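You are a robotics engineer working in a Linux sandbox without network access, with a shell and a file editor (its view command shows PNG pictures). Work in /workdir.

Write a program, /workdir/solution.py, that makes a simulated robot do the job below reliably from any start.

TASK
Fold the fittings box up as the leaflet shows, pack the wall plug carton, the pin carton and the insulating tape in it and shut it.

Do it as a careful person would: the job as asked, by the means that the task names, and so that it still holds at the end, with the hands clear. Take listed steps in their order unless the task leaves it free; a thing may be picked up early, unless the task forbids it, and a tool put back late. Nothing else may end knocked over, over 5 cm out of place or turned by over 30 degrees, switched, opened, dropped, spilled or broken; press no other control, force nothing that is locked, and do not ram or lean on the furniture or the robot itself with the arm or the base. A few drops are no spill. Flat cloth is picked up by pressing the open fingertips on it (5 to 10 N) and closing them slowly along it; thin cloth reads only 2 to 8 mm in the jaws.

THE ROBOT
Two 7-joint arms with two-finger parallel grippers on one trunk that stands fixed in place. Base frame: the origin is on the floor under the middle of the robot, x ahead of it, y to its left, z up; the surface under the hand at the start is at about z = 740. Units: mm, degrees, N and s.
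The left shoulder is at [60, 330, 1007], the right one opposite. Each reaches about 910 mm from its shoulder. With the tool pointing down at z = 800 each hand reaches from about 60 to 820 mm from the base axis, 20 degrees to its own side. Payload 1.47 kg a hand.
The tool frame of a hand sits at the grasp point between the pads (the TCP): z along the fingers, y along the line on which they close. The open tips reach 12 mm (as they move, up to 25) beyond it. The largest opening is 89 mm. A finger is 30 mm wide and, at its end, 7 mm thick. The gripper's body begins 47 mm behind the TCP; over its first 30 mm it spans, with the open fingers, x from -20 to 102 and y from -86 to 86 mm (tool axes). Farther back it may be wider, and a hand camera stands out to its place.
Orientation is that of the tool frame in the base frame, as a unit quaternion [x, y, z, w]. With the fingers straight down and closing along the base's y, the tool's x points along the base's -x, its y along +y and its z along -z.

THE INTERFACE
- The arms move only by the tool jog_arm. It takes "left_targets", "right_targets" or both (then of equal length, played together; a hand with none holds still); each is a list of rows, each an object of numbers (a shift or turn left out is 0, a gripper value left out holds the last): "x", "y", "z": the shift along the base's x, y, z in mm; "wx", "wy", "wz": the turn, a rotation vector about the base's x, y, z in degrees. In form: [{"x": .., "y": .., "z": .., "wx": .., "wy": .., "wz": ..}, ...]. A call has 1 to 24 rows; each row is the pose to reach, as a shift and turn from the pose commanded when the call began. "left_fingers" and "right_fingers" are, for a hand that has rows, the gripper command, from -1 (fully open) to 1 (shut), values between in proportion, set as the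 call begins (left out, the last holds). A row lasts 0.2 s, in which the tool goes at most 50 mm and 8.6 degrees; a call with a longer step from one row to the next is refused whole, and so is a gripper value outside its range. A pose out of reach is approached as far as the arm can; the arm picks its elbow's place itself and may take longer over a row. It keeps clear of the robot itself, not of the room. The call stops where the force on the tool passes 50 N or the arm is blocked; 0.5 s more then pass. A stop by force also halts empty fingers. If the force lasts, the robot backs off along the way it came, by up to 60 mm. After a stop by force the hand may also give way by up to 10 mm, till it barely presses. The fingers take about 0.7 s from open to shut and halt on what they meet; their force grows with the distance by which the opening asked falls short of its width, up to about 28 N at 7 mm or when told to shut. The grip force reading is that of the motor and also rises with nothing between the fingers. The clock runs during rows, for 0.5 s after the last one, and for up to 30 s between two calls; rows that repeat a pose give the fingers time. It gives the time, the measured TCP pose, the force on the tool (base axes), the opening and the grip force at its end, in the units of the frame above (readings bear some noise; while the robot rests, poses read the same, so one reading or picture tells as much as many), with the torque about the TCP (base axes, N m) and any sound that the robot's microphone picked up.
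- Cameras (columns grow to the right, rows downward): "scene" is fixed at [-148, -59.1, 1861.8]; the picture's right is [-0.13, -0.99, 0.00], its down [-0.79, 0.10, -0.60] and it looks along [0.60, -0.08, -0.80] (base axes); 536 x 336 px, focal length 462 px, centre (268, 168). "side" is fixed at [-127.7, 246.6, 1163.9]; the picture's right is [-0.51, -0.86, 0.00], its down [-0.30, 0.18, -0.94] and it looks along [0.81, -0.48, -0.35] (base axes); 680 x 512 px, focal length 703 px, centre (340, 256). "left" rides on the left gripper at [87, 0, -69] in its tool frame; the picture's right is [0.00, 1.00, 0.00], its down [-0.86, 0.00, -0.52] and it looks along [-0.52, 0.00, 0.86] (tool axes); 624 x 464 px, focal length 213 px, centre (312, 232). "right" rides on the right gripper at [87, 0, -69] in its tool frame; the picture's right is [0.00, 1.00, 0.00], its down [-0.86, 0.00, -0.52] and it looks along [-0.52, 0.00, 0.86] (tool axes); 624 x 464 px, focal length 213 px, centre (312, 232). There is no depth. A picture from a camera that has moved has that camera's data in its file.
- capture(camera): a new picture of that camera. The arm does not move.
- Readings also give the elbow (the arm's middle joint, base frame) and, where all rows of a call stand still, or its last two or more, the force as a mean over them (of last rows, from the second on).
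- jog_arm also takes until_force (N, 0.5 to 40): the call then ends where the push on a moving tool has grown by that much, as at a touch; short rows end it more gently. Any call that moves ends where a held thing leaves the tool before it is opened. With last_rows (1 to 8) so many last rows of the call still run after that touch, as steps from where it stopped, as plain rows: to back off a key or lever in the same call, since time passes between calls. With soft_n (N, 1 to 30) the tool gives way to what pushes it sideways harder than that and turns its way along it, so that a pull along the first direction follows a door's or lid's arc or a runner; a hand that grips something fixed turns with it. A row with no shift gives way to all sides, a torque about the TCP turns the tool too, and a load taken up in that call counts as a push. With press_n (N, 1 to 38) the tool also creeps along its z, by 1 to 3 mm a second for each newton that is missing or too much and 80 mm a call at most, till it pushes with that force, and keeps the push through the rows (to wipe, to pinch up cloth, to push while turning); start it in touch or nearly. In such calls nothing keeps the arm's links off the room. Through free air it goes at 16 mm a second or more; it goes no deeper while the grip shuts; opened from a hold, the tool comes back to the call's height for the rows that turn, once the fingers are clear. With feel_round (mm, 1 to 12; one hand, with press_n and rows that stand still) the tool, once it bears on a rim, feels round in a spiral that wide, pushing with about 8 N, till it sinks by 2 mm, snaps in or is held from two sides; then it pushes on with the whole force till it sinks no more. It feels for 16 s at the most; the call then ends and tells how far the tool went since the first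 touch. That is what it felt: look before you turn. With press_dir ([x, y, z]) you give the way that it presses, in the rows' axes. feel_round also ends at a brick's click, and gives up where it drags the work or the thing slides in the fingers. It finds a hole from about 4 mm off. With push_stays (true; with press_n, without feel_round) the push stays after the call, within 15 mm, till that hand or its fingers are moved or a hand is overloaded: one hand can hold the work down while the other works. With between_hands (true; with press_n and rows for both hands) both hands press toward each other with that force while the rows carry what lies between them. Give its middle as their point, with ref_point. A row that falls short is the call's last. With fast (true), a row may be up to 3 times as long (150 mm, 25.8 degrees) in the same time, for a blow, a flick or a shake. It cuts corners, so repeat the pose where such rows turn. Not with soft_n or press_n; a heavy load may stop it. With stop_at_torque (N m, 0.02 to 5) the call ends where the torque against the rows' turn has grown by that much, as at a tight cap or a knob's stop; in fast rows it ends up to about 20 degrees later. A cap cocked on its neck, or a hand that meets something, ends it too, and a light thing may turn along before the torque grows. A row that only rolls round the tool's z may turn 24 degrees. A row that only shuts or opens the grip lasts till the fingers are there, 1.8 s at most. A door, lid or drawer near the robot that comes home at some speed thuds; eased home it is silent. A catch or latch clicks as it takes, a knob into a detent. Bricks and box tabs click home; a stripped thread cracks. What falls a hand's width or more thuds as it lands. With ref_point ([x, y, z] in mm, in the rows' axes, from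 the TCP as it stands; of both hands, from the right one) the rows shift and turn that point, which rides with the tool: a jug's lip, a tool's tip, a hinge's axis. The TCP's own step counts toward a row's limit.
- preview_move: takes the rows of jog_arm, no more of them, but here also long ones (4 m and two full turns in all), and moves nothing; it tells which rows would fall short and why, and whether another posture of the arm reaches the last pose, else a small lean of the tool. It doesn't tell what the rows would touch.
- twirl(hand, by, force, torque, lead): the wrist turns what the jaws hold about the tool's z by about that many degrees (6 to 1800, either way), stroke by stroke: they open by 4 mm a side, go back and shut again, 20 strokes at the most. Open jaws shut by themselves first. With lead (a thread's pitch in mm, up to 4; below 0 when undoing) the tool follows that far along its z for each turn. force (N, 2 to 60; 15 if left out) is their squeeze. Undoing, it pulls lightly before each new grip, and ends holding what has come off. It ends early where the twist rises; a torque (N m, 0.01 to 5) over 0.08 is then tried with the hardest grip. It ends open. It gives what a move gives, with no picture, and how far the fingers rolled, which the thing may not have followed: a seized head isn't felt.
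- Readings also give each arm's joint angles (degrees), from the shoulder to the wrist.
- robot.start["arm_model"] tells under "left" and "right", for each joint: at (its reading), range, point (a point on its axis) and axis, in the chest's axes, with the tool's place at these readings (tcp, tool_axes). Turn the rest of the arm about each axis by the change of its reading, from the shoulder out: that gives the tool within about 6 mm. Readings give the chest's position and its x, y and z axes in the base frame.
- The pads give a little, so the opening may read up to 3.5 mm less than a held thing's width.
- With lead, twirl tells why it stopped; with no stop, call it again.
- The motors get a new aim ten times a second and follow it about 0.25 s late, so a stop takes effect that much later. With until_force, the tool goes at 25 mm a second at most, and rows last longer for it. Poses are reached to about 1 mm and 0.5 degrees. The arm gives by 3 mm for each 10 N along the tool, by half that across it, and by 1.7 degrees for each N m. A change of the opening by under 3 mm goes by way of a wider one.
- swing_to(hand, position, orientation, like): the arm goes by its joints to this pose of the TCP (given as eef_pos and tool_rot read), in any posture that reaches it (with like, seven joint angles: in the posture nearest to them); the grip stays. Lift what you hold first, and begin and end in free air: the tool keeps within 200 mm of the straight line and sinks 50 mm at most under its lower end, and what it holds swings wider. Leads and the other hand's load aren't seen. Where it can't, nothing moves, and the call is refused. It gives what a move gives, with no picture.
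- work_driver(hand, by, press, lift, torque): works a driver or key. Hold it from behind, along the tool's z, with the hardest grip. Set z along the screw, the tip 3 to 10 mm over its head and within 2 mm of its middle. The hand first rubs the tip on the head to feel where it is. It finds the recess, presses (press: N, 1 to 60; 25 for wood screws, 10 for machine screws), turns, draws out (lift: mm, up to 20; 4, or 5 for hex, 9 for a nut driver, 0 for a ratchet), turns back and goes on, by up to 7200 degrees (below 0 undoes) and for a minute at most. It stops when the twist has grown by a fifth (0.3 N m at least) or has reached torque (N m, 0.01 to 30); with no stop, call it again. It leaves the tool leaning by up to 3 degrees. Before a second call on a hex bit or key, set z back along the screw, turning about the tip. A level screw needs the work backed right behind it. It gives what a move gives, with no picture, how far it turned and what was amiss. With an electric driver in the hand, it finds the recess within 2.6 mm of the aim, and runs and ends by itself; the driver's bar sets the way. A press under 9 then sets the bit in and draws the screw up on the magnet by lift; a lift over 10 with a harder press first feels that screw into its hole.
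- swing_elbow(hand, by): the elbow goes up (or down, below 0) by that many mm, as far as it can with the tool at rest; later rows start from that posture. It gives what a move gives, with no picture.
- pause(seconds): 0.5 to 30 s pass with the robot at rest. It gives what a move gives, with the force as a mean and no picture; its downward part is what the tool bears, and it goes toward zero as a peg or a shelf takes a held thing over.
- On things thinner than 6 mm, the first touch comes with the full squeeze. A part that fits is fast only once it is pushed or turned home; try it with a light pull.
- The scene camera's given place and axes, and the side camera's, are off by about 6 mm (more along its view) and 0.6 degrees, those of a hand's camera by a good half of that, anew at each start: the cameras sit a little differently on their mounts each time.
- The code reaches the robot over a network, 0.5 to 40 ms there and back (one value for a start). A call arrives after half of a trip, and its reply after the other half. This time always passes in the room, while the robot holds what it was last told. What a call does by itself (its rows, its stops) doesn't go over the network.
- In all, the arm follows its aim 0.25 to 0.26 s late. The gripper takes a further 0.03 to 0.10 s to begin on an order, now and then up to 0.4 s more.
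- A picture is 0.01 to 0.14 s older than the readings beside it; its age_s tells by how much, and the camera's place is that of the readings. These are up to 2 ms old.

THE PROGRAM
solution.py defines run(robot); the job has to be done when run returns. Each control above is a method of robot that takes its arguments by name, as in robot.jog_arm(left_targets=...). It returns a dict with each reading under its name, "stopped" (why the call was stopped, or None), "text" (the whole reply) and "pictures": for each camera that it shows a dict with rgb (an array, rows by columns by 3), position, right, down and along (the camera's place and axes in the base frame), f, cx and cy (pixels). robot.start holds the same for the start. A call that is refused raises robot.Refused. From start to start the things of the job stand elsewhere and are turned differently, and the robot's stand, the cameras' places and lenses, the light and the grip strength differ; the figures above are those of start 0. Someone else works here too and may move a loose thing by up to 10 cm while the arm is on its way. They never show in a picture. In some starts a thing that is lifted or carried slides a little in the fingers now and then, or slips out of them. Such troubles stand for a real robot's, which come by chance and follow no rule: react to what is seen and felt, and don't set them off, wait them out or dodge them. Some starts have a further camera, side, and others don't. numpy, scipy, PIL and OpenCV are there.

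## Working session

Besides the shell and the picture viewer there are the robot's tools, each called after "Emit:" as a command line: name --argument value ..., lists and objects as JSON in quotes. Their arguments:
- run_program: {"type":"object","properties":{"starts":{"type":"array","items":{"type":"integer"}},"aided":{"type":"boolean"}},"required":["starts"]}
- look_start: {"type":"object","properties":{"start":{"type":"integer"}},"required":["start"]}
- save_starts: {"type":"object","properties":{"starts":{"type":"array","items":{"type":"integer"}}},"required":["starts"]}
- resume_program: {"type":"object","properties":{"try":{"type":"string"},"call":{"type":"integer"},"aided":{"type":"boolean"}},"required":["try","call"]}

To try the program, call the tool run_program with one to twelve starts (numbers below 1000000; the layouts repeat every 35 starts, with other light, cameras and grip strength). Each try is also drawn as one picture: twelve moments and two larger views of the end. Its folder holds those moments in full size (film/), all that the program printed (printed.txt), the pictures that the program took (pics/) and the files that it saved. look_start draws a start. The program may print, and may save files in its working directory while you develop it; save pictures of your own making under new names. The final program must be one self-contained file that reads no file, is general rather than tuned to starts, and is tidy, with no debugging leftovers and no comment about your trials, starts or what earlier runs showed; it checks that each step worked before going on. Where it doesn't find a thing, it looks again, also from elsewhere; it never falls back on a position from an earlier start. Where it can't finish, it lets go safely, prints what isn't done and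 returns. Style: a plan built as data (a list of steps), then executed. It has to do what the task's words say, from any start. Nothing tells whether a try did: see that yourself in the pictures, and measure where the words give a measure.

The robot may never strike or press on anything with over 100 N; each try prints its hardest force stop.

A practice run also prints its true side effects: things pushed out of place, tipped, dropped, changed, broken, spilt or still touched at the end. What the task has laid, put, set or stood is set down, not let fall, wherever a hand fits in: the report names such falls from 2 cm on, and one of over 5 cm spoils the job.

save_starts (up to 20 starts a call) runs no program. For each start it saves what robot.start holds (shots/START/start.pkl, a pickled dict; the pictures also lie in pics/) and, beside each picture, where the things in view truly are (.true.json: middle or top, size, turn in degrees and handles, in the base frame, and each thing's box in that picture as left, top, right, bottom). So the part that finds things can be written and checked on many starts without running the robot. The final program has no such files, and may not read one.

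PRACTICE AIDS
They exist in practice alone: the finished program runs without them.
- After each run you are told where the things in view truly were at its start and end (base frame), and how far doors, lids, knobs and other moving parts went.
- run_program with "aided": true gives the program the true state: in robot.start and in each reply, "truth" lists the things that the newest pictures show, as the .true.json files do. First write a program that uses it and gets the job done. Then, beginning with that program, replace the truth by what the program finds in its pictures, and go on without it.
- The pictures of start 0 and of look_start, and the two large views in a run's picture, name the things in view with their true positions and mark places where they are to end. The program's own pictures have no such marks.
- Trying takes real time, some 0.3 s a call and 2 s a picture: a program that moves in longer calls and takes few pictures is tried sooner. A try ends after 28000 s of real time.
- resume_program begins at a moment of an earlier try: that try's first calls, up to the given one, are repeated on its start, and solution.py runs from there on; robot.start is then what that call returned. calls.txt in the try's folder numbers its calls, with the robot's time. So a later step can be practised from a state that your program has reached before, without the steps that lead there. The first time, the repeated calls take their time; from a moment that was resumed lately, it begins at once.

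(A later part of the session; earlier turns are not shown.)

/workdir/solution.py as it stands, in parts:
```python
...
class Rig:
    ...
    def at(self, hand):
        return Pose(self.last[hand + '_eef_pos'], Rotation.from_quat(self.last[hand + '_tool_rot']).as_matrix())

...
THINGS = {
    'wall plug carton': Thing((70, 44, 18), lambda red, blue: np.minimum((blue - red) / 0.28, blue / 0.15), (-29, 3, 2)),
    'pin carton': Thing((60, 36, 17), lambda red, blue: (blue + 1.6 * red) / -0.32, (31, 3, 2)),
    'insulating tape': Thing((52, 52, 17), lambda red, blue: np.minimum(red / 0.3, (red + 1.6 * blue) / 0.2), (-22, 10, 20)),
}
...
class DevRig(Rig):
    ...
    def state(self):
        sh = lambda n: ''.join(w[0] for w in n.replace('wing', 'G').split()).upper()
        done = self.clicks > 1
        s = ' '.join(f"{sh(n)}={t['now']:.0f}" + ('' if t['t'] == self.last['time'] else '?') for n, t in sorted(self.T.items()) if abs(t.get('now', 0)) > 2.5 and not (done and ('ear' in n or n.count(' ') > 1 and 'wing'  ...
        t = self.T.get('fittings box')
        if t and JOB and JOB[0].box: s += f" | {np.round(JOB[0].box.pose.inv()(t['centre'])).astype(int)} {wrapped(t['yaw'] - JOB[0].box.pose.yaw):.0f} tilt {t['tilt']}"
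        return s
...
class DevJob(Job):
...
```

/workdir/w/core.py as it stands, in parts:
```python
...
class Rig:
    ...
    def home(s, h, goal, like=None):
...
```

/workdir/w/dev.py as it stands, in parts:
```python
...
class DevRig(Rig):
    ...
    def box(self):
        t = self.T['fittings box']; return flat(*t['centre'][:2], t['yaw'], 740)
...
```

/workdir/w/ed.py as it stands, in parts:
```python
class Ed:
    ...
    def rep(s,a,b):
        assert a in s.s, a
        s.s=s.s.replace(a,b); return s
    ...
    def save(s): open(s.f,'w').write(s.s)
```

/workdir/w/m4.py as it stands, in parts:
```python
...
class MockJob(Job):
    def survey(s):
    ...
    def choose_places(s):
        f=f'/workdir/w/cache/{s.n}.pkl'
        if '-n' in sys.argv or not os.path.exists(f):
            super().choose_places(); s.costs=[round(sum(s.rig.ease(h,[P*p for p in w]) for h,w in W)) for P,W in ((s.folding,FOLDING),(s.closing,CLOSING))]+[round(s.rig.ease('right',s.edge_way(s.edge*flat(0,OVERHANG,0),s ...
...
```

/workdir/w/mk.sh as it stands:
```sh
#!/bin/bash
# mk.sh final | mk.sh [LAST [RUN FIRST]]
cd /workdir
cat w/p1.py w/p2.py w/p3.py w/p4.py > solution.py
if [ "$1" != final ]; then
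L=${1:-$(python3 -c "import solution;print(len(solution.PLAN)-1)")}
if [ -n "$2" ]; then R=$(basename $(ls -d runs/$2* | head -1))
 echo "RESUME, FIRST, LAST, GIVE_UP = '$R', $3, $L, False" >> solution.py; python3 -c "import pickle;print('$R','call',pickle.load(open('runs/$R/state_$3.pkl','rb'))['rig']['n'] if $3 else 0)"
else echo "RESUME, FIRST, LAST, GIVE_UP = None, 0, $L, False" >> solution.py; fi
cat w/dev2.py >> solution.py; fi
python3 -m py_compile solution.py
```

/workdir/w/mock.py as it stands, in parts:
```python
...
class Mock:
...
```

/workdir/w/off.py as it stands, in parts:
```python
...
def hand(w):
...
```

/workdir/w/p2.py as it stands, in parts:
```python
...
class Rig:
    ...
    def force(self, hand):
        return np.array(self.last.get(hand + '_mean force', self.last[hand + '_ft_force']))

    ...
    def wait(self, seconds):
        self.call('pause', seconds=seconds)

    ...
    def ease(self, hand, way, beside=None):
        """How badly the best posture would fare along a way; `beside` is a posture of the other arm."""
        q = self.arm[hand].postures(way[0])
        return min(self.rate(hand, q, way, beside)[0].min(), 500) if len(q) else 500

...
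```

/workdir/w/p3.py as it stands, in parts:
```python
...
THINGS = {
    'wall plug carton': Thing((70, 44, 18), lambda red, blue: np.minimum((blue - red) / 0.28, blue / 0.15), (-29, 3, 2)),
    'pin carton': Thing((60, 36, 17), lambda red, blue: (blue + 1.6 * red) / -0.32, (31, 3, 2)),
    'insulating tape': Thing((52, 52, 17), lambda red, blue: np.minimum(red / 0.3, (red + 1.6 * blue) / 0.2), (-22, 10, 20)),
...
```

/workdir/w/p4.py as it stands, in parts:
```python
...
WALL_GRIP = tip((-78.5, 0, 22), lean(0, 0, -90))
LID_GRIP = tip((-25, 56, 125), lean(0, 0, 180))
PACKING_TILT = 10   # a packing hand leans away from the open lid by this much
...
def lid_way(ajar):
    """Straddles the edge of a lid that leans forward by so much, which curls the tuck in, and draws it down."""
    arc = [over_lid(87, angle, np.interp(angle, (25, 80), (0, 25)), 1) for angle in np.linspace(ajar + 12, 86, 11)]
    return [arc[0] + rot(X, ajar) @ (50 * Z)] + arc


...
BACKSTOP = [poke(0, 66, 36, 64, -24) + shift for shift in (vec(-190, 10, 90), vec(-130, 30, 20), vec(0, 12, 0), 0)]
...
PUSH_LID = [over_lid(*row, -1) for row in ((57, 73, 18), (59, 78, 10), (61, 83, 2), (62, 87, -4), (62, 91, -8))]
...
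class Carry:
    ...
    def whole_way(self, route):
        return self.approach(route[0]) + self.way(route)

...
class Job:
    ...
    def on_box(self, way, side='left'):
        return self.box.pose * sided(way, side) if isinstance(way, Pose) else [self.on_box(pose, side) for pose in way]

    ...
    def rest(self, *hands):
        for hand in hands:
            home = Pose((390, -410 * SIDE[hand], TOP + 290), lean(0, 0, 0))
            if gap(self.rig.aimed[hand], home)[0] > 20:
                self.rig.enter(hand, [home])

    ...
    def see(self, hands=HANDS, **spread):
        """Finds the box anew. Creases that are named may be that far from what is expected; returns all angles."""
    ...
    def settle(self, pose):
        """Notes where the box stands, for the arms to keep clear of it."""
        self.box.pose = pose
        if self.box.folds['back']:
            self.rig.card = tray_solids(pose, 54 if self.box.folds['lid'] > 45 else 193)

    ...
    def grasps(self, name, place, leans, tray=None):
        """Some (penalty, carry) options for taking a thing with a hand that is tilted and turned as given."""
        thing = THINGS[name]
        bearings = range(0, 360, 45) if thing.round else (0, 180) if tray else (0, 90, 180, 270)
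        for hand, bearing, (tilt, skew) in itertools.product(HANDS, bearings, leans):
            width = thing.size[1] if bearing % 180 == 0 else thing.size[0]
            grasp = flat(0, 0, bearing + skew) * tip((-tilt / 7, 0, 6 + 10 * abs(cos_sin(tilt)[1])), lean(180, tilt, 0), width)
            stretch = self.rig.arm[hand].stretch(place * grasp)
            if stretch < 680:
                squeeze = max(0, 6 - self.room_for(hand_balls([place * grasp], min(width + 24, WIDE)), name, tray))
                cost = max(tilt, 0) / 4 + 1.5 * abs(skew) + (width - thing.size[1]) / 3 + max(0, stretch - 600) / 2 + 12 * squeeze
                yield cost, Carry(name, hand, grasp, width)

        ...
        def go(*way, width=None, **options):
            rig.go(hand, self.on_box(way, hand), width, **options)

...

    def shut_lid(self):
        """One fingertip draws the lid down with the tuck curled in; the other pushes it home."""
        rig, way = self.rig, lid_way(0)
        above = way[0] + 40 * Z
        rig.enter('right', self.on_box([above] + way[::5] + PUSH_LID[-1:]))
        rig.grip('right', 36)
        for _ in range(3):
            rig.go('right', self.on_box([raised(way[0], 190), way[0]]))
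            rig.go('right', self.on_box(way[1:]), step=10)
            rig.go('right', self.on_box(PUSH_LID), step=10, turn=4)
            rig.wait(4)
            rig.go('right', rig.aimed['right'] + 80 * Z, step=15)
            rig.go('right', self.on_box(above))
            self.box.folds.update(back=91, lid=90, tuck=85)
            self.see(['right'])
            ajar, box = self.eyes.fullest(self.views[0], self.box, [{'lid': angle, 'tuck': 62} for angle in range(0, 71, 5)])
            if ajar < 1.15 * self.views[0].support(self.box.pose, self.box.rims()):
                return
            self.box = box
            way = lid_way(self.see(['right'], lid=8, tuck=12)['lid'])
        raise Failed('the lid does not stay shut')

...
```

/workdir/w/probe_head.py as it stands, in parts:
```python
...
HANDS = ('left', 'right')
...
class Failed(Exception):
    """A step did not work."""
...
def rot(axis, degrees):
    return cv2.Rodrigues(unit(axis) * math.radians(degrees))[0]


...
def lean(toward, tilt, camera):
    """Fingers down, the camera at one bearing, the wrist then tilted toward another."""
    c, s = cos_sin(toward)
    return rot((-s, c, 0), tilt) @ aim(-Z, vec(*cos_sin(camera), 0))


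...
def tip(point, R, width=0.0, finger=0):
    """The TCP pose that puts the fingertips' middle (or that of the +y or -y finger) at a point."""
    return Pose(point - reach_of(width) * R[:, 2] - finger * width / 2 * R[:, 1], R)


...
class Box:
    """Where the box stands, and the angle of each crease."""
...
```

```bash
cd /workdir; sed -n 80,140p w/dev2.py; cat w/m4.py | head -90; cat w/mall.sh w/flt.sh; sed -n 95,171p w/p1.py
```

```text
        say(f'   take [{self.rig.n}]', c.hand, 'tilt', round(math.degrees(math.acos(-c.grasp.R[2, 2]))), round(c.grasp.yaw), a, r, self.rig.width(c.hand), self.err(c.name)); return r
    def set_down(self, c, place, play):
        r = super().set_down(c, place, play)
        say(f'   set_down [{self.rig.n}]', self.table.inv()(place.p)[:2].round(), r, self.err(c.name)); return r
def plain(v):
    if isinstance(v, Pose): return ('#pose', v.p, v.R)
    if isinstance(v, Box): return ('#box', plain(v.pose), v.folds)
    if isinstance(v, dict): return {k: plain(x) for k, x in v.items()}
    if isinstance(v, (tuple, list)): return type(v)(map(plain, v))
    return v
def rich(v):
    if isinstance(v, tuple) and v and isinstance(v[0], str): return Pose(*v[1:]) if v[0] == '#pose' else Box(rich(v[1]), v[2])
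    if isinstance(v, dict): return {k: rich(x) for k, x in v.items()}
    if isinstance(v, (tuple, list)): return type(v)(map(rich, v))
    return v
def run(robot):
    if RESUME:
        st = rich(pickle.load(open(f'/workdir/runs/{RESUME}/state_{FIRST}.pkl', 'rb')))
        class Again:
            Refused = robot.Refused
            start = {**st['rig']['last'], 'arm_model': st['model'], **robot.start}
            def __getattr__(s, k): return getattr(robot, k)
        job = DevJob(Again()); vars(job).update(st['job']); vars(job.rig).update(st['rig']); vars(job.eyes).update(st['eyes'])
    else: job = DevJob(robot)
    JOB.append(job); g = job.rig; t0 = time.time()
    for i, (title, step, *a) in list(enumerate(PLAN))[FIRST:LAST + 1] + [(LAST + 1, (None, None))]:
        pickle.dump(plain(dict(model=g.robot.start['arm_model'], job={k: v for k, v in vars(job).items() if k not in ('rig', 'eyes', 'views')}, eyes=dict(tints=job.eyes.tints, offsets=job.eyes.offsets),
                               rig={**{k: v for k, v in vars(g).items() if k not in ('robot', 'arm')}, 'last': {k: v for k, v in g.last.items() if k != 'pictures'}})), open(f'state_{i}.pkl', 'wb'))
        if not title: break
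        say(f'== {i} {title} [{g.n}] t={g.last["time"]:.0f} real={time.time() - t0:.0f}', g.state())
        try: getattr(job, step.__name__)(*a)
        except (Failed, robot.Refused) as e:
            say('FAILED', e, g.J('left'), g.J('right'), g.state()); print(f'FAILED {i} {title} [{g.n}]: {e}')
            if GIVE_UP: job.give_up()
            return
        except Exception: say(traceback.format_exc()); print('CRASH', i, traceback.format_exc()[-300:]); return
    say('END', g.state(), f'real={time.time() - t0:.0f}'); print('END', g.state())
# kinematic mock of the whole job with perfect sight: m4.py N.. [-v] [-n new places] [-q skip folding]
exec(open("/workdir/w/lay.py").read().split("if __na"+"me__")[0])
F=frames()
class MockJob(Job):
    def survey(s):
        T=Pose(*F[s.n][:2]); s.M.T=T; t=truth(s.n); b=t['fittings box']; s.box=Box(flat(*b['centre'][:2],b['yaw'],TOP)); s.eyes.table=lambda *a:T; s.eyes.stand=lambda *a:F[s.n][2]; s.note_room(None); s.M.L=F[s.n][2]
        for k in THINGS: s.things[k]=flat(*t[k]['centre'][:2],t[k]['yaw'],TOP)
        s.rest('left')
        for hand in ('right','left'):
            for how in ((-65,310),(65,240)): s.rig.enter(hand,[s.lookout(hand,s.box.pose(0,40,0),*how)])
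            s.rest(hand)
        s.eyes.view=lambda *a:type('V',(),{'shift_of':lambda *a:0,'support':lambda *a:1})(); s.eyes.fullest=lambda v,b,g:(0,Box(b.pose,b.folds|({} if b.folds['lid'] else {'back':76}))); s.eyes.folded=lambda *a:True
        s.eyes.thing=lambda v,th,z,w:s.things[[k for k in THINGS if THINGS[k] is th][0]]
    def choose_places(s):
        f=f'/workdir/w/cache/{s.n}.pkl'
        if '-n' in sys.argv or not os.path.exists(f):
            super().choose_places(); s.costs=[round(sum(s.rig.ease(h,[P*p for p in w]) for h,w in W)) for P,W in ((s.folding,FOLDING),(s.closing,CLOSING))]+[round(s.rig.ease('right',s.edge_way(s.edge*flat(0,OVERHANG,0),s.edge)))]
            pickle.dump([(p.p,p.R) for p in (s.earing,s.folding,s.closing,s.edge)]+[s.costs],open(f,'wb'))
        *P,s.costs=pickle.load(open(f,'rb')); s.earing,s.folding,s.closing,s.edge=[Pose(*p) for p in P]
    def parking(s,*a):
        t=time.time(); r=super().parking(*a); OUT.append(f'park/{time.time()-t:.0f}s'); return r
    def packing(s,*a):
        r=super().packing(*a)
        if a[-1]==300: OUT.append(f'pack{r[0]:.0f}'+(f'{r[1][0].hand[0]}{r[1][1]:+d}/{r[1][2]:.0f}' if r[1] else ''))
        return r
    def see(s,hands=HANDS,**k):
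        if s.step=='slide_to_edge':
            s.k=getattr(s,'k',0)+1
            if s.k>1: s.box.pose=s.edge*flat(0,18,0)
        s.views=[s.eyes.view()]*2; s.settle(s.box.pose); return s.box.folds
    def holds_card(s,*a): return True
    def bring(s,c,route):
        m=min(s.table.inv()(p.p)[:2].min() for p in route)
        if m<22: OUT.append(f'edge{m:.0f}')
        return super().bring(c,route)
    def take(s,c,route):
        s.a=s.things[c.name]; s.rig.hold=c.width; return super().take(c,route)
    def set_down(s,c,place,play):
        r=super().set_down(c,place,play); width=s.rig.hold; s.rig.hold=None; name=c.name
        tilt=math.degrees(math.acos(-c.grasp.R[2,2])); s.moves.append((name,s.things[name]))
        if play>10 or VERB: OUT.append(f"[{name[:3]} {c.hand[0]}{round(tilt)} w{width} "+'>'.join('%d,%d'%tuple(s.table.inv()(p.p)[:2].round()) for p in (s.a,s.things[name]))+']')
        return r
class MockRig(Rig):
    hold=None
    def width(s,h): return max(s.hold or 0,super().width(h))
    def call(s,c,**a): s.clicks+=1; return super().call(c,**a)
    def ranked_postures(s,h,way,pa):
        q,c=super().ranked_postures(h,way,pa)
        if c[0]>75: OUT.append(f'P{h[0]}{round(c[0])}'+(str(np.round(np.degrees(q[0])).astype(int)) if VERB else ''))
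        return q,c
def report(s,i):
    lim={'upper':75,'arms':10,'leaf':12,'wall':20,'tab':5,'base':8,'reach':8,'dq':-45,'swingz':20}
    bad=' '.join(f'{k}={round(v)}' for k,v in s.worst.items() if v<lim.get(k,lim.get(k[1:],5))); s.reset()
    if bad or OUT or VERB: LINE.append(f'<{i}> '+' '.join(OUT+[bad])+(' '+' '.join(str(np.round(np.degrees(s.q[h])).astype(int)) for h in HANDS)+'\n' if VERB else ''))
    OUT.clear()
VERB='-v' in sys.argv; Rig0=Rig; Rig=MockRig; OUT=[]; os.makedirs('/workdir/w/cache',exist_ok=True)
if __name__=='__main__':
  for n in [int(a) for a in sys.argv[1:] if a[0]!='-']:
    M=Mock(n); j=MockJob(M); j.n=n; j.M=M; j.moves=[]; t0=time.time(); LINE=[]
    for i,(title,f,*a) in enumerate(PLAN):
        j.step=f.__name__
        try: getattr(j,f.__name__)(*a)
        except Failed as e: OUT.append(f'FAILED {e}'); report(M,i); break
        if j.step=='choose_places': LINE.append(f'#{n} E {j.earing.p[0]:.0f},{j.earing.p[1]:.0f},{j.earing.yaw:.0f} W {j.folding.p[0]:.0f},{j.folding.p[1]:.0f},{j.folding.yaw:.0f} C {j.closing.p[0]:.0f},{j.closing.p[1]:.0f},{j.closing.yaw:.0f} e{j.table.inv()(j.edge.p)[0]:.0f} {j.costs}')
        report(M,i)
    print(*LINE,f'sim {M.t:.0f} cpu {time.time()-t0:.0f}',flush=True)
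#!/bin/bash
# mall.sh "flags" N..   (two processes)
cd /workdir/w; export OMP_NUM_THREADS=1 OPENBLAS_NUM_THREADS=1; f=$1; shift
printf '%s\n' "$@" | xargs -P2 -I{} python3 m4.py {} $f 2>&1
sed -E 's/ [lr]J7=[0-9]//g; s/ [lr]base=[-0-9]*//g; s/ park\/[0-9]s//g; s/ pack[0-4]?[0-9][lr][-+]1\/-?[0-9]+//g; s/ P[lr][0-9]{2}\b//g; s/ pack300//g; s/<[0-9]+> +(<|sim)/\1/g; s/<[0-9]+> +(<|sim)/\1/g; s/<[0-9]+> +(<|sim)/\1/g; s/ +/ /g'
def reach_of(width):
    return np.interp(width, (0, WIDE / 2, WIDE), (TIP, TIP - 1.3, 12))


def tip(point, R, width=0.0, finger=0):
    """The TCP pose that puts the fingertips' middle (or that of the +y or -y finger) at a point."""
    return Pose(point - reach_of(width) * R[:, 2] - finger * width / 2 * R[:, 1], R)


def sided(pose, side):
    """A pose meant for the box's left side, mirrored if it is wanted on the right."""
    if side == 'left':
        return pose
    M = np.diag([-1.0, 1, 1])
    return Pose(M @ pose.p, M @ pose.R @ np.diag([1.0, -1, 1]))


def turn_between(a, b):
    return Rotation.from_matrix(b.R @ a.R.T).as_rotvec()


def gap(a, b):
    return np.linalg.norm(a.p - b.p), math.degrees(np.linalg.norm(turn_between(a, b)))


def mix(a, b, t):
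    return Pose(a.p + (b.p - a.p) * t, Rotation.from_rotvec(turn_between(a, b) * t).as_matrix() @ a.R)


def steps_between(a, b, step, turn):
    far, angle = gap(a, b)
    return max(1, math.ceil(max(far / step, angle / turn) - 1e-6))


def along(way, step=25, turn=8):
    """A way's poses with enough others between them."""
    return [mix(a, b, k / n) for a, b in zip(way, way[1:]) for n in [steps_between(a, b, step, turn)] for k in range(n)] + way[-1:]


def wrapped(degrees):
    return (degrees + 180) % 360 - 180


def grid(*axes):
    return np.stack(np.meshgrid(*axes, indexing='ij'), -1)


def bearing_of(v):
    return math.degrees(math.atan2(v[1], v[0]))


def cheapest(options, further, limit=math.inf):
    """The best (penalty, choice) option under a limit, once the penalties from `further(choice, margin)` are added."""
    best = limit, None
    for cost, choice in sorted(options, key=lambda option: option[0]):
        extras = further(choice, best[0] - cost)
        while cost < best[0]:
            extra = next(extras, None)
            if extra is None:
                best = cost, choice
            else:
                cost += extra
    return best


def best_few(options, count):
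    return sorted(options, key=lambda option: option[0])[:count]


def box_distance(points, low, high):
    return np.linalg.norm(np.maximum(np.maximum(low - points, points - high), 0), axis=-1)


def room_between(balls, solid):
    """The least gap between some balls (middle and radius) and a block (pose, low corner, high corner)."""
    pose, low, high = solid
    return (box_distance(pose.inv()(balls[:, :3]), low, high) - balls[:, 3]).min()
```

```bash
cd /workdir/w; cat > t33.py <<'E'
# grasp options for the pin carton at its start place, per layout
import sys; ARGS=sys.argv[1:]; sys.argv=sys.argv[:1]
exec(open('m4.py').read().split("if __name__=='__main__'")[0])
for n in map(int,ARGS):
    M=Mock(n); j=MockJob(M); j.n=n; j.M=M; j.moves=[]; j.step='x'; j.survey(); j.choose_places(); j.rest(*HANDS)
    j.box=Box(j.closing,{'back':87}); j.settle(j.closing)
    name='pin carton'; st=j.things[name]; j.things={name:st}
    o=[]
    for tilt in (25,42,55,66):
        for skew in (0,-15,15,-30,30):
            for c,ca in j.grasps(name,st,[(tilt,skew)]):
                e=j.rig.ease(ca.hand,ca.whole_way([st]))
                o.append((c+e/2,f"{ca.hand[0]}{tilt}/{skew}w{ca.width}:{c:.0f}+{e:.0f}"))
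    print(n,st.p[:2].round(),round(st.yaw),'d',round(np.linalg.norm((st.p-j.rig.arm['right'].shoulder)[:2])),*[x[1] for x in sorted(o)[:6]],flush=True)
E
export OMP_NUM_THREADS=1; (python3 t33.py $(seq 0 2 34) > o1.txt & python3 t33.py $(seq 1 2 34) > o2.txt; wait); sort -n o1.txt o2.txt
```

```text
0 [ 808. -272.] 60 d 750 r42/0w60:24+1 r55/-15w36:38+0 r66/-15w36:39+0 r42/15w60:41+0 r55/0w60:22+39 r55/0w36:42+1
1 [ 877. -255.] 26 d 820 r66/0w36:19+0 r55/0w36:23+1 r42/0w36:36+0 r55/-15w36:37+1 r66/-15w36:39+6 r42/-15w36:52+0
2 [ 793. -242.] -41 d 738 r25/0w36:39+0 r25/0w60:43+0 r25/15w36:50+0 r42/30w36:56+0 r55/30w36:59+0 r66/30w36:62+0
3 [ 713. -204.] -21 d 665 r25/0w36:6+12 r42/15w36:33+1 r55/15w36:36+0 r66/15w36:39+1 r25/15w36:57+0 r55/30w36:59+3
4 [ 898. -147.] -108 d 858 r55/15w60:69+3 r55/30w60:87+1 r66/-30w36:93+0 r55/-30w36:96+0 r66/30w60:81+33 r42/30w60:102+2
5 [ 801. -147.] 23 d 763 r42/0w36:10+3 r55/0w36:14+2 r25/0w36:30+3 r66/0w36:16+33 r42/15w36:33+4 r55/15w36:36+2
6 [ 837. -320.] 124 d 777 r66/0w60:25+0 r55/0w60:26+0 r42/0w60:35+0 r55/-15w60:44+0 r42/-15w60:45+0 r66/-15w60:47+0
7 [ 845. -177.] -92 d 800 r42/0w60:31+4 r55/15w60:44+8 r42/15w60:50+3 r66/15w60:47+44 r55/30w60:67+6 r66/30w60:70+1
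8 [ 863. -161.] -144 d 821 r66/0w36:23+0 r55/0w36:27+0 r42/0w36:39+0 r55/-15w36:38+3 r66/-15w36:39+9 r42/-15w36:53+3
9 [ 837. -288.] 122 d 778 r55/0w60:22+0 r66/0w60:24+0 r42/0w60:31+0 r42/-15w60:43+0 r55/-15w60:44+0 r66/-15w60:47+1
10 [ 872. -353.] 80 d 812 r55/0w60:22+2 r66/0w60:24+1 r42/0w60:35+0 r55/15w60:44+0 r66/15w60:47+4 r55/-15w60:54+0
11 [ 873. -329.] -147 d 813 r66/0w36:32+0 r55/0w36:34+0 r66/-15w36:39+0 r55/-15w36:40+0 r42/0w36:44+0 r42/-15w36:53+0
12 [ 800. -216.] -71 d 749 r42/0w60:18+3 r55/0w60:22+3 r25/0w60:32+0 r66/0w60:24+26 r42/-15w60:41+2 r42/15w60:41+3
13 [873. 481.] -61 d 1148 l66/15w60:71+0 l55/15w60:73+1 l66/0w60:155+0 l55/0w60:156+0 l42/0w60:174+0 l55/-15w60:266+1
14 [ 882. -228.] -142 d 828 r66/-15w36:41+0 r55/-15w36:46+1 r42/-15w36:59+0 r55/-30w36:62+0 r66/-30w36:62+22 r42/-30w36:77+0
15 [ 807. -283.] -89 d 748 r42/0w60:18+0 r55/0w60:22+1 r25/0w60:31+0 r42/15w60:41+0 r42/-15w60:41+0 r66/0w60:24+35
16 [ 897. -170.] 75 d 852 r55/0w60:54+21 r55/15w60:64+7 r42/15w60:78+2 r55/30w60:84+2 r66/30w60:78+15 r66/0w60:50+78
17 [ 823. -201.] -98 d 774 r42/0w60:20+3 r42/15w60:41+0 r55/15w60:44+4 r25/0w60:46+0 r42/-15w60:56+10 r66/15w60:47+29
18 [ 881. -171.] -167 d 836 r55/0w36:21+1 r66/0w36:16+23 r42/0w36:36+1 r66/15w36:45+0 r55/15w36:50+1 r55/-15w36:48+9
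19 [ 863. -334.] 10 d 803 r55/0w36:14+1 r66/0w36:16+0 r42/0w36:22+0 r55/-15w36:36+2 r66/15w36:39+0 r55/15w36:42+0
20 [ 736. -352.] 118 d 676 r25/0w60:14+0 r42/0w36:14+8 r25/0w36:19+0 r25/15w36:29+0 r42/15w36:33+0 r25/15w60:37+0
21 [ 730. -273.] -117 d 672 r25/0w60:14+0 r42/0w60:18+2 r55/0w60:22+2 r66/0w60:24+0 r25/15w60:37+0 r25/-15w60:37+0
22 [ 816. -196.] -72 d 768 r42/0w60:18+2 r55/0w60:22+2 r66/0w60:24+31 r25/0w60:41+0 r55/15w60:44+0 r42/-15w60:41+7
23 [ 845. -135.] 168 d 809 r42/0w36:35+13 r42/15w36:47+4 r55/0w36:23+60 r55/30w36:59+2 r42/30w36:68+4 r55/15w36:36+78
24 [ 797. -291.] -22 d 738 r42/0w36:10+0 r25/0w36:23+0 r42/15w36:33+0 r55/15w36:36+3 r42/-15w36:38+1 r25/15w36:40+0
25 [ 795. -265.] -166 d 738 r42/0w36:10+2 r55/0w36:14+3 r25/0w36:17+0 r66/0w36:16+10 r42/-15w36:33+0 r42/15w36:33+0
26 [ 840. -261.] -48 d 783 r66/0w60:33+0 r55/0w60:35+0 r42/0w60:42+1 r55/-15w60:44+0 r66/-15w60:47+1 r42/-15w60:50+2
27 [ 876. -188.] 31 d 828 r66/0w36:23+0 r55/0w36:28+1 r42/0w36:40+0 r55/-15w36:41+2 r66/-15w36:39+12 r42/-15w36:56+2
28 [ 783. -182.] -174 d 738 r25/0w36:17+3 r42/0w36:10+32 r42/15w36:33+3 r55/15w36:36+3 r25/15w36:40+3 r25/-15w36:43+6
29 [ 875. -199.] 18 d 825 r66/0w36:16+0 r55/0w36:18+3 r42/0w36:32+0 r55/-15w36:39+3 r66/15w36:47+0 r55/15w36:51+0
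30 [ 869. -318.] -129 d 809 r55/0w60:52+2 r55/15w60:54+1 r66/-15w36:56+0 r55/-15w36:58+0 r66/-30w36:62+0 r55/-30w36:62+1
31 [ 816. -307.] 113 d 756 r42/0w60:18+0 r55/0w60:22+0 r66/0w60:24+0 r25/0w60:39+0 r42/-15w60:41+0 r55/15w60:44+0
32 [ 868. -277.] 163 d 810 r55/0w36:18+18 r42/0w36:31+0 r55/15w36:36+2 r66/15w36:39+8 r42/15w36:46+0 r55/30w36:59+2
33 [ 782. -298.] -169 d 723 r25/0w36:10+0 r42/0w36:10+1 r55/0w36:14+2 r66/0w36:16+9 r25/-15w36:32+0 r42/-15w36:33+0
34 [ 780. -250.] -180 d 724 r25/0w36:10+0 r42/0w36:10+0 r55/0w36:14+27 r25/15w36:33+0 r42/15w36:33+2 r25/-15w36:37+0
```

```bash
cd /workdir/w; cp p4.py p4_073.py; cp p3.py p3_073.py; cat ed.py; python3 - <<'E'
from ed import Ed
e=Ed('p4.py')
e.rep("LID_GRIP = tip((-25, 56, 125), lean(0, 0, 180))", "LID_GRIP = tip((-25, 56, 125), rot(X, -3.5) @ lean(0, 0, 180))     # it leans back with the lid, so as not to jerk the box")
e.rep("""            if stretch < 680:
                squeeze""","""            if stretch < 680 and abs(skew) * width < 1400:      # a long side gripped much askew squirts out
                squeeze""")
e.rep("max(tilt, 0) / 4 + 1.5 * abs(skew) +","max(tilt, 0) / 4 + skew ** 2 / 10 +")
e.rep('''    def shut_lid(self):
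        """One fingertip draws the lid down with the tuck curled in; the other pushes it home."""
''','''    def press_lid(self):
        """Pushes the lid home. If the tuck lands on a carton, a tap on the box's back slides the carton from under it."""
        rig = self.rig
        for _ in range(3):
            rig.go('right', self.on_box(PUSH_LID), step=10, turn=4)
            rig.wait(4)
            resisted = rig.force('right')[2] > 10
            rig.go('right', rig.aimed['right'] + 80 * Z, step=15)
            if not resisted:
                return
            rig.go('left', self.on_box([BACKSTOP[-1] + 25 * Y] * 3 + [BACKSTOP[-1] + -12 * Y] * 2), step=50)
            self.box.folds.update(back=91, lid=80, tuck=97)
            rig.go('right', self.on_box(lid_way(0)[0] + 40 * Z))
            self.see(['right'])
            rig.go('right', self.on_box(PUSH_LID[0] + 50 * Z))
        raise Failed('something is under the lid')

    def shut_lid(self):
        """One fingertip draws the lid down with the tuck curled in; the other pushes it home."""
''')
e.rep("""            rig.go('right', self.on_box(PUSH_LID), step=10, turn=4)
            rig.wait(4)
            rig.go('right', rig.aimed['right'] + 80 * Z, step=15)
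            rig.go('right', self.on_box(above))
""","""            self.press_lid()
            rig.go('right', self.on_box(above))
""")
e.save()
e=Ed('p3.py')
e.rep("(-29, 3, 2)","(-29, 5, 2)"); e.rep("(31, 3, 2)","(31, 6, 2)"); e.save()
E
cd ..; w/mk.sh 22 073_start2041 21
```

```text
class Ed:
    def __init__(s,f): s.f='/workdir/w/'+f; s.s=open(s.f).read()
    def rep(s,a,b):
        assert a in s.s, a
        s.s=s.s.replace(a,b); return s
    def cut(s,a,b,new):
        i=s.s.index(a); j=s.s.index(b,i); s.s=s.s[:i]+new+s.s[j:]; return s
    def save(s): open(s.f,'w').write(s.s)
073_start2041 call 326
```

Emit:
resume_program --try "073_start2041" --call 326 --aided true

```text
start 2041: the program ran to its end; ended at 622 s after 14 calls; force stops 0; side effects: none; picture: runs/074_start2041/film.png
truly, at the start (base frame, mm): fittings box middle [517.0, -190.0, 741.0], turned -39.0 degrees; wall plug carton middle [570.0, 87.0, 749.0], turned -69.0 degrees; fittings box inside top [520.0, -187.0, 742.0], turned -39.0 degrees; pin carton middle [873.0, -329.0, 748.0], turned -147.0 degrees; insulating tape middle [477.0, 38.0, 748.0], turned -164.0 degrees; fittings box right front ear middle [549.0, -309.0, 741.0], turned to -0.0 degrees (shut 90.0, open 0.0); fittings box front wall middle [471.0, -248.0, 741.0], turned to 0.0 degrees (shut 90.0, open 0.0); fittings box right outer wall middle [601.0, -257.0, 741.0], turned to -0.0 degrees (shut 90.0, open 0.0); fittings box right wall top middle [623.0, -275.0, 741.0], turned to -0.0 degrees (shut 90.0, open 0.0); fittings box right inner wall middle [644.0, -292.0, 741.0], turned to -0.0 degrees (shut 90.0, open 0.0); fittings box left front ear middle [394.0, -185.0, 741.0], turned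 to -0.0 degrees (shut 90.0, open 0.0); fittings box right back ear middle [640.0, -195.0, 741.0], turned to 0.0 degrees (shut 90.0, open 0.0); fittings box back wall middle [564.0, -132.0, 741.0], turned to -0.0 degrees (shut 90.0, open 0.0); fittings box left outer wall middle [434.0, -123.0, 741.0], turned to -0.0 degrees (shut 90.0, open 0.0); fittings box left inner wall middle [390.0, -88.0, 741.0], turned to -0.0 degrees (shut 90.0, open 0.0); fittings box left back ear middle [485.0, -71.0, 741.0], turned to 0.0 degrees (shut 90.0, open 0.0)
truly, at the end (base frame, mm): fittings box middle [477.0, -116.0, 741.0], turned -73.0 degrees; wall plug carton middle [460.0, -89.0, 751.0], turned -162.0 degrees; fittings box inside top [481.0, -115.0, 742.0], turned -73.0 degrees; pin carton middle [477.0, -148.0, 750.0], turned -162.0 degrees; insulating tape middle [472.0, -96.0, 768.0], turned 70.0 degrees; fittings box right wall top middle [501.0, -192.0, 793.0], turned to 94.5 degrees (shut 90.0, open 0.0); fittings box right front ear middle [473.0, -200.0, 766.0], turned to 89.4 degrees (shut 90.0, open 0.0); fittings box right outer wall middle [501.0, -194.0, 767.0], turned to 89.5 degrees (shut 90.0, open 0.0); fittings box right lid wing middle [498.0, -184.0, 772.0], turned to 94.9 degrees (shut 90.0, open 0.0); fittings box right inner wall middle [500.0, -189.0, 767.0], turned to 84.7 degrees (shut 90.0, open 0.0); fittings box right back ear middle [527.0, -183.0, 765.0], turned to 89.4 degrees (shut 90.0, open 0.0); fittings box front wall middle [429.0, -131.0, 767.0], turned to 86.6 degrees (shut 90.0, open 0.0); fittings box tuck flap middle [432.0, -131.0, 766.0], turned to 88.5 degrees (shut 90.0, open 0.0); fittings box lid middle [477.0, -117.0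, 791.0], turned to 91.0 degrees (shut 90.0, open 0.0); fittings box back wall middle [523.0, -102.0, 767.0], turned to 91.5 degrees (shut 90.0, open 0.0); fittings box left wall top middle [454.0, -41.0, 793.0], turned to 95.6 degrees (shut 90.0, open 0.0)
truly, parts that move: fittings box right front ear turns from 90 (shut) to 0 (open) degrees: -0 at the start, -0 to 160.3 on the way, 89.4 at the end; fittings box front wall turns from 90 (shut) to 0 (open) degrees: 0 at the start, -0.4 to 89.7 on the way, 86.6 at the end; fittings box right outer wall turns from 90 (shut) to 0 (open) degrees: -0 at the start, -1.6 to 90.7 on the way, 89.5 at the end; fittings box right wall top turns from 90 (shut) to 0 (open) degrees: -0 at the start, -0 to 102.7 on the way, 94.5 at the end; fittings box right inner wall turns from 90 (shut) to 0 (open) degrees: -0 at the start, -0 to 104.7 on the way, 84.7 at the end; fittings box left front ear turns from 90 (shut) to 0 (open) degrees: -0 at the start, -0 to 166.2 on the way, 89.4 at the end; fittings box right back ear turns from 90 (shut) to 0 (open) degrees: 0 at the start, -0.3 to 172 on the way, 89.4 at the end; fittings box back wall turns from 90 (shut) to 0 (open) degrees: -0 at the start, -0.1 to 140.8 on the way, 91.5 at the end
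END BW=92 FW=87 LLG=94? L=91 RLG=95 TF=88 | [ 0 -2  1] -0 tilt 0
```

```bash
cd /workdir; cat runs/074_start2041/log.txt; cut -c1-200 runs/074_start2041/full.txt | sed 's/\[[-0-9 ]*\] r:/ r:/; s/\[[-0-9 ]*\]$//'
```

```text
== 21 shut the lid [326] t=590 real=0 BW=86 FW=87? LLG=94 RLG=95 TF=62 | [0 0 1] -0 tilt 0
   see [337] found 0.88 moved [-1.1  5.1] 0.1 fw 87 bw 89 lid 80 : BW=92 FW=87? LLG=94 L=91 RLG=95 TF=88? | [ 0 -2  1] -0 tilt 0
   fullest 2115 0
== 22 take the hands away [337] t=612 real=22 BW=92 FW=87? LLG=94 L=91 RLG=95 TF=88? | [ 0 -2  1] -0 tilt 0
END BW=92 FW=87 LLG=94? L=91 RLG=95 TF=88 | [ 0 -2  1] -0 tilt 0 real=28
327 swing_to 593 BW=86 FW=87? LLG=94 RLG=95 TF=62 | [0 0 1] -0 tilt 0 l: [540. -78. 786.] F[0. 0. 0.] w0.0  r: [ 524. -102.  992.] F[-1. -0.  0.] w19.9 [-89 -24 104 102  2
328 jog_arm 594 BW=86 FW=87? LLG=94 RLG=95 TF=62 | [0 0 1] -0 tilt 0 l: [540. -78. 786.] F[ 0.  0. -0.] w0.0  r: [ 524. -102.  991.] F[0. 0. 0.] w36.1 [-89 -24 104 102  24
329 jog_arm 595 BW=86 FW=87? LLG=94 RLG=95 TF=62 | [0 0 1] -0 tilt 0 l: [540. -78. 786.] F[-0.  0.  1.] w0.0  r: [ 524. -102.  951.] F[0. 0. 0.] w36.1 [-90 -26 106 107  28
330 jog_arm 601 BW=92 FW=87 LLG=94 L=60 RLG=95 TF=119 | [0 2 1] -0 tilt 0 l: [540. -78. 786.] F[0. 0. 0.] w0.0  r: [ 448. -126.  834.] F[0. 0. 1.] w37.1 [-56 -12  94 153  
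331 jog_arm 601 BW=92 FW=87 LLG=94 L=66 RLG=95 TF=118 | [0 4 1] -0 tilt 0 l: [541. -77. 786.] F[ 0.  0. -0.] w0.0  r: [ 447. -126.  829.] F[-2. -1.  2.] w37.1 [-62 -11 100
332 jog_arm 604 BW=91 FW=87 LLG=94 L=81 RLG=95 TF=100 | [0 3 1] -0 tilt 0 l: [540. -77. 786.] F[ 0. -1.  0.] w0.0  r: [ 454. -123.  827.] F[-1. -1. 20.] w37.9 [-90 -27 114
333 pause 608 BW=92 FW=87 LLG=94 L=91 RLG=95 TF=88 | [-1  3  1] -0 tilt 0 l: [540. -78. 786.] F[ 0.  0. -0.] w0.0  r: [ 451. -124.  818.] F[-0. -0.  3.] w36.0 [-91 -28 115
334 jog_arm 610 BW=92 FW=87? LLG=94 L=91 RLG=95 TF=88? | [-1  3  1] -0 tilt 0 l: [540. -78. 786.] F[-0. -0. -0.] w0.0  r: [ 450. -125.  898.] F[-0. -1.  0.] w36.0 [-81 -20
335 jog_arm 611 BW=92 FW=87? LLG=94 L=91 RLG=95 TF=88? | [-1  3  1] -0 tilt 0 l: [540. -78. 786.] F[ 1.  0. -0.] w0.0  r: [ 524. -103.  993.] F[-0.  0. -0.] w36.0 [-90 -23
336 pause 612 BW=92 FW=87? LLG=94 L=91 RLG=95 TF=88? | [-1  3  1] -0 tilt 0 l: [540. -78. 786.] F[ 0. -0. -0.] w0.0  r: [ 524. -103.  993.] F[ 0. -0. -0.] w36.0 [-90 -23 1
338 jog_arm 615 BW=92 FW=87? LLG=94 L=91 RLG=95 TF=88? | [ 0 -2  1] -0 tilt 0 l: [497. 110. 877.] F[-0.  0.  0.] w0.0  r: [ 524. -103.  993.] F[-0.  0. -1.] w36.0 [-90 -23
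339 swing_to 619 BW=92 FW=87? LLG=94 L=91 RLG=95 TF=88? | [ 0 -2  1] -0 tilt 0 l: [ 390.  410. 1030.] F[ 0. -0. -0.] w0.0  r: [ 524. -103.  993.] F[ 0.  0. -0.] w36.0 [-90
340 swing_to 622 BW=92 FW=87 LLG=94? L=91 RLG=95 TF=88 | [ 0 -2  1] -0 tilt 0 l: [ 390.  410. 1030.] F[-0.  1.  0.] w0.0  r: [ 390. -410. 1030.] F[ 0. -1. -1.] w36.0 [ -8 
```

```bash
cd /workdir; w/mk.sh 21 073_start2041 21; cat >> solution.py <<'E'
def _rel(rig):
    T=rig.T; b=T['fittings box']; a=np.radians(b['yaw'])
    return np.round(b['centre']), b['yaw'], [round((np.array(T[n]['centre'])-b['centre'])@[-np.sin(a),np.cos(a),0]) for n in THINGS], [T[n]['t'] for n in THINGS], b['t']
def _probe(self):
    rig=self.rig
    rig.aimed={h:rig.at(h) for h in HANDS}
    self.box.folds.update(back=91, lid=80, tuck=97)
    rig.go('right', self.on_box(lid_way(0)[0] + 40 * Z)); self.see(['right']); print('before', _rel(rig))
    for k in range(2):
        rig.go('left', self.on_box([BACKSTOP[-1] + 25 * Y] * 3 + [BACKSTOP[-1] + -16 * Y] * 2), step=50)
        self.see(['right']); print('after', _rel(rig), rig.state())
    rig.go('right', self.on_box(PUSH_LID[0] + 50 * Z))
    rig.go('right', self.on_box(PUSH_LID), step=10, turn=4); print(rig.force('right'), rig.state())
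    rig.go('right', rig.aimed['right'] + 80 * Z, step=15)
DevJob.shut_lid=_probe
E
```

```text
073_start2041 call 326
```

Emit:
resume_program --try "073_start2041" --call 336 --aided true

```text
start 2041: the program ran to its end; ended at 616 s after 2 calls; force stops 0; side effects: none; picture: runs/075_start2041/film.png
truly, at the start (base frame, mm): fittings box middle [517.0, -190.0, 741.0], turned -39.0 degrees; wall plug carton middle [570.0, 87.0, 749.0], turned -69.0 degrees; fittings box inside top [520.0, -187.0, 742.0], turned -39.0 degrees; pin carton middle [873.0, -329.0, 748.0], turned -147.0 degrees; insulating tape middle [477.0, 38.0, 748.0], turned -164.0 degrees; fittings box right front ear middle [549.0, -309.0, 741.0], turned to -0.0 degrees (shut 90.0, open 0.0); fittings box front wall middle [471.0, -248.0, 741.0], turned to 0.0 degrees (shut 90.0, open 0.0); fittings box right outer wall middle [601.0, -257.0, 741.0], turned to -0.0 degrees (shut 90.0, open 0.0); fittings box right wall top middle [623.0, -275.0, 741.0], turned to -0.0 degrees (shut 90.0, open 0.0); fittings box right inner wall middle [644.0, -292.0, 741.0], turned to -0.0 degrees (shut 90.0, open 0.0); fittings box left front ear middle [394.0, -185.0, 741.0], turned to -0.0 degrees (shut 90.0, open 0.0); fittings box right back ear middle [640.0, -195.0, 741.0], turned to 0.0 degrees (shut 90.0, open 0.0); fittings box back wall middle [564.0, -132.0, 741.0], turned to -0.0 degrees (shut 90.0, open 0.0); fittings box left outer wall middle [434.0, -123.0, 741.0], turned to -0.0 degrees (shut 90.0, open 0.0); fittings box left inner wall middle [390.0, -88.0, 741.0], turned to -0.0 degrees (shut 90.0, open 0.0); fittings box left back ear middle [485.0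, -71.0, 741.0], turned to 0.0 degrees (shut 90.0, open 0.0)
truly, at the end (base frame, mm): fittings box middle [473.0, -118.0, 741.0], turned -73.0 degrees; wall plug carton middle [456.0, -91.0, 751.0], turned -162.0 degrees; insulating tape middle [468.0, -98.0, 768.0], turned 70.0 degrees; fittings box back wall middle [519.0, -104.0, 767.0], turned to 91.4 degrees (shut 90.0, open 0.0); fittings box lid middle [473.0, -118.0, 800.0], turned to 80.0 degrees (shut 90.0, open 0.0); fittings box left lid wing middle [448.0, -52.0, 781.0], turned to 94.5 degrees (shut 90.0, open 0.0); fittings box left inner wall middle [450.0, -46.0, 767.0], turned to 83.6 degrees (shut 90.0, open 0.0); fittings box left wall top middle [450.0, -43.0, 793.0], turned to 95.6 degrees (shut 90.0, open 0.0); fittings box left outer wall middle [449.0, -41.0, 767.0], turned to 89.5 degrees (shut 90.0, open 0.0); fittings box right back ear middle [522.0, -186.0, 765.0], turned to 89.5 degrees (shut 90.0, open 0.0); fittings box right lid wing middle [490.0, -187.0, 781.0], turned to 94.9 degrees (shut 90.0, open 0.0); fittings box right inner wall middle [495.0, -191.0, 767.0], turned to 84.7 degrees (shut 90.0, open 0.0); fittings box right wall top middle [496.0, -194.0, 793.0], turned to 94.5 degrees (shut 90.0, open 0.0); fittings box tuck flap middle [428.0, -132.0, 784.0], turned to 96.9 degrees (shut 90.0, open 0.0); fittings box right outer wall middle [497.0, -196.0, 767.0], turned to 89.5 degrees (shut 90.0, open 0.0); fittings box front wall middle [425.0, -133.0, 767.0], turned to 86.6 degrees (shut 90.0, open 0.0)
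truly, parts that move: fittings box right front ear turns from 90 (shut) to 0 (open) degrees: -0 at the start, -0 to -0 on the way, -0 at the end; fittings box front wall turns from 90 (shut) to 0 (open) degrees: 0 at the start, 0 to 86.8 on the way, 86.6 at the end; fittings box right outer wall turns from 90 (shut) to 0 (open) degrees: -0 at the start, -0 to 89.5 on the way, 89.5 at the end; fittings box right wall top turns from 90 (shut) to 0 (open) degrees: -0 at the start, -0 to 94.5 on the way, 94.5 at the end; fittings box right inner wall turns from 90 (shut) to 0 (open) degrees: -0 at the start, -0 to 84.7 on the way, 84.7 at the end; fittings box left front ear turns from 90 (shut) to 0 (open) degrees: -0 at the start, -0 to 89.5 on the way, 89.5 at the end; fittings box right back ear turns from 90 (shut) to 0 (open) degrees: 0 at the start, 0 to 89.5 on the way, 89.5 at the end; fittings box back wall turns from 90 (shut) to 0 (open) degrees: -0 at the start, -0 to 91.5 on the way, 91.4 at the end
FAILED 21 shut the lid [328]: the right arm fell short
```

```bash
cd /workdir; sed -i 's/^    rig.aimed={h:rig.at(h) for h in HANDS}/    rig.wait(0.5); rig.aimed={h:rig.at(h) for h in HANDS}/' solution.py; tail -14 solution.py | head -5
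```

```text
    T=rig.T; b=T['fittings box']; a=np.radians(b['yaw'])
    return np.round(b['centre']), b['yaw'], [round((np.array(T[n]['centre'])-b['centre'])@[-np.sin(a),np.cos(a),0]) for n in THINGS], [T[n]['t'] for n in THINGS], b['t']
def _probe(self):
    rig=self.rig
    rig.wait(0.5); rig.aimed={h:rig.at(h) for h in HANDS}
```

Emit:
resume_program --try "073_start2041" --call 336 --aided true

```text
start 2041: the program ran to its end; ended at 627 s after 13 calls; force stops 0; side effects: none; picture: runs/076_start2041/film.png
truly, at the start (base frame, mm): fittings box middle [517.0, -190.0, 741.0], turned -39.0 degrees; wall plug carton middle [570.0, 87.0, 749.0], turned -69.0 degrees; fittings box inside top [520.0, -187.0, 742.0], turned -39.0 degrees; pin carton middle [873.0, -329.0, 748.0], turned -147.0 degrees; insulating tape middle [477.0, 38.0, 748.0], turned -164.0 degrees; fittings box right front ear middle [549.0, -309.0, 741.0], turned to -0.0 degrees (shut 90.0, open 0.0); fittings box front wall middle [471.0, -248.0, 741.0], turned to 0.0 degrees (shut 90.0, open 0.0); fittings box right outer wall middle [601.0, -257.0, 741.0], turned to -0.0 degrees (shut 90.0, open 0.0); fittings box right wall top middle [623.0, -275.0, 741.0], turned to -0.0 degrees (shut 90.0, open 0.0); fittings box right inner wall middle [644.0, -292.0, 741.0], turned to -0.0 degrees (shut 90.0, open 0.0); fittings box left front ear middle [394.0, -185.0, 741.0], turned to -0.0 degrees (shut 90.0, open 0.0); fittings box right back ear middle [640.0, -195.0, 741.0], turned to 0.0 degrees (shut 90.0, open 0.0); fittings box back wall middle [564.0, -132.0, 741.0], turned to -0.0 degrees (shut 90.0, open 0.0); fittings box left outer wall middle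 [434.0, -123.0, 741.0], turned to -0.0 degrees (shut 90.0, open 0.0); fittings box left inner wall middle [390.0, -88.0, 741.0], turned to -0.0 degrees (shut 90.0, open 0.0); fittings box left back ear middle [485.0, -71.0, 741.0], turned to 0.0 degrees (shut 90.0, open 0.0)
truly, at the end (base frame, mm): fittings box middle [446.0, -130.0, 741.0], turned -71.0 degrees; fittings box back wall middle [492.0, -115.0, 767.0], turned to 91.5 degrees (shut 90.0, open 0.0); fittings box lid middle [446.0, -130.0, 791.0], turned to 91.0 degrees (shut 90.0, open 0.0); fittings box left lid wing middle [423.0, -63.0, 772.0], turned to 94.5 degrees (shut 90.0, open 0.0); fittings box left inner wall middle [422.0, -58.0, 767.0], turned to 83.6 degrees (shut 90.0, open 0.0); fittings box left wall top middle [421.0, -56.0, 793.0], turned to 95.6 degrees (shut 90.0, open 0.0); fittings box left outer wall middle [420.0, -54.0, 767.0], turned to 89.5 degrees (shut 90.0, open 0.0); fittings box right lid wing middle [469.0, -198.0, 772.0], turned to 94.9 degrees (shut 90.0, open 0.0); fittings box right inner wall middle [471.0, -202.0, 767.0], turned to 84.7 degrees (shut 90.0, open 0.0); fittings box right wall top middle [472.0, -205.0, 793.0], turned to 94.5 degrees (shut 90.0, open 0.0); fittings box tuck flap middle [402.0, -145.0, 766.0], turned to 88.5 degrees (shut 90.0, open 0.0); fittings box right outer wall middle [473.0, -207.0, 767.0], turned to 89.5 degrees (shut 90.0, open 0.0); fittings box front wall middle [399.0, -146.0, 767.0], turned to 86.6 degrees (shut 90.0, open 0.0); box leaflet middle [832.0, 40.0, 873.0], turned -45.0 degrees
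truly, parts that move: fittings box right front ear turns from 90 (shut) to 0 (open) degrees: -0 at the start, -0 to 89.4 on the way, 89.4 at the end; fittings box front wall turns from 90 (shut) to 0 (open) degrees: 0 at the start, 0 to 86.6 on the way, 86.6 at the end; fittings box right outer wall turns from 90 (shut) to 0 (open) degrees: -0 at the start, -0 to 89.5 on the way, 89.5 at the end; fittings box right wall top turns from 90 (shut) to 0 (open) degrees: -0 at the start, -0 to 94.5 on the way, 94.5 at the end; fittings box right inner wall turns from 90 (shut) to 0 (open) degrees: -0 at the start, -0 to 84.7 on the way, 84.7 at the end; fittings box left front ear turns from 90 (shut) to 0 (open) degrees: -0 at the start, -0 to -0 on the way, -0 at the end; fittings box right back ear turns from 90 (shut) to 0 (open) degrees: 0 at the start, 0 to 0 on the way, 0 at the end; fittings box back wall turns from 90 (shut) to 0 (open) degrees: -0 at the start, -0 to 91.5 on the way, 91.5 at the end
before (array([ 473., -118.,  741.]), -73.0, [-7, -8, 2], [590.0, 590.0, 590.0], 615.4)
after (array([ 461., -124.,  741.]), -72.0, [7, 4, 16], [590.0, 590.0, 590.0], 618.1) BW=92 FW=87 LLG=94 L=80 RLG=95 TF=97 | [ 1 -2  1] -0 tilt 0
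after (array([ 446., -130.,  741.]), -71.0, [23, 20, 32], [590.0, 590.0, 590.0], 620.8) BW=92 FW=87 LLG=94 L=80 RLG=95 TF=97 | [ 0 -2  1] 0 tilt 0
[-0.2 -0.7  3.9] BW=92 FW=87 LLG=94 L=91 RLG=95 TF=88 | [ 0 -2  1] 0 tilt 0
END BW=92 FW=87 LLG=94 L=91 RLG=95 TF=88 | [ 0 -2  1] 0 tilt 0
```

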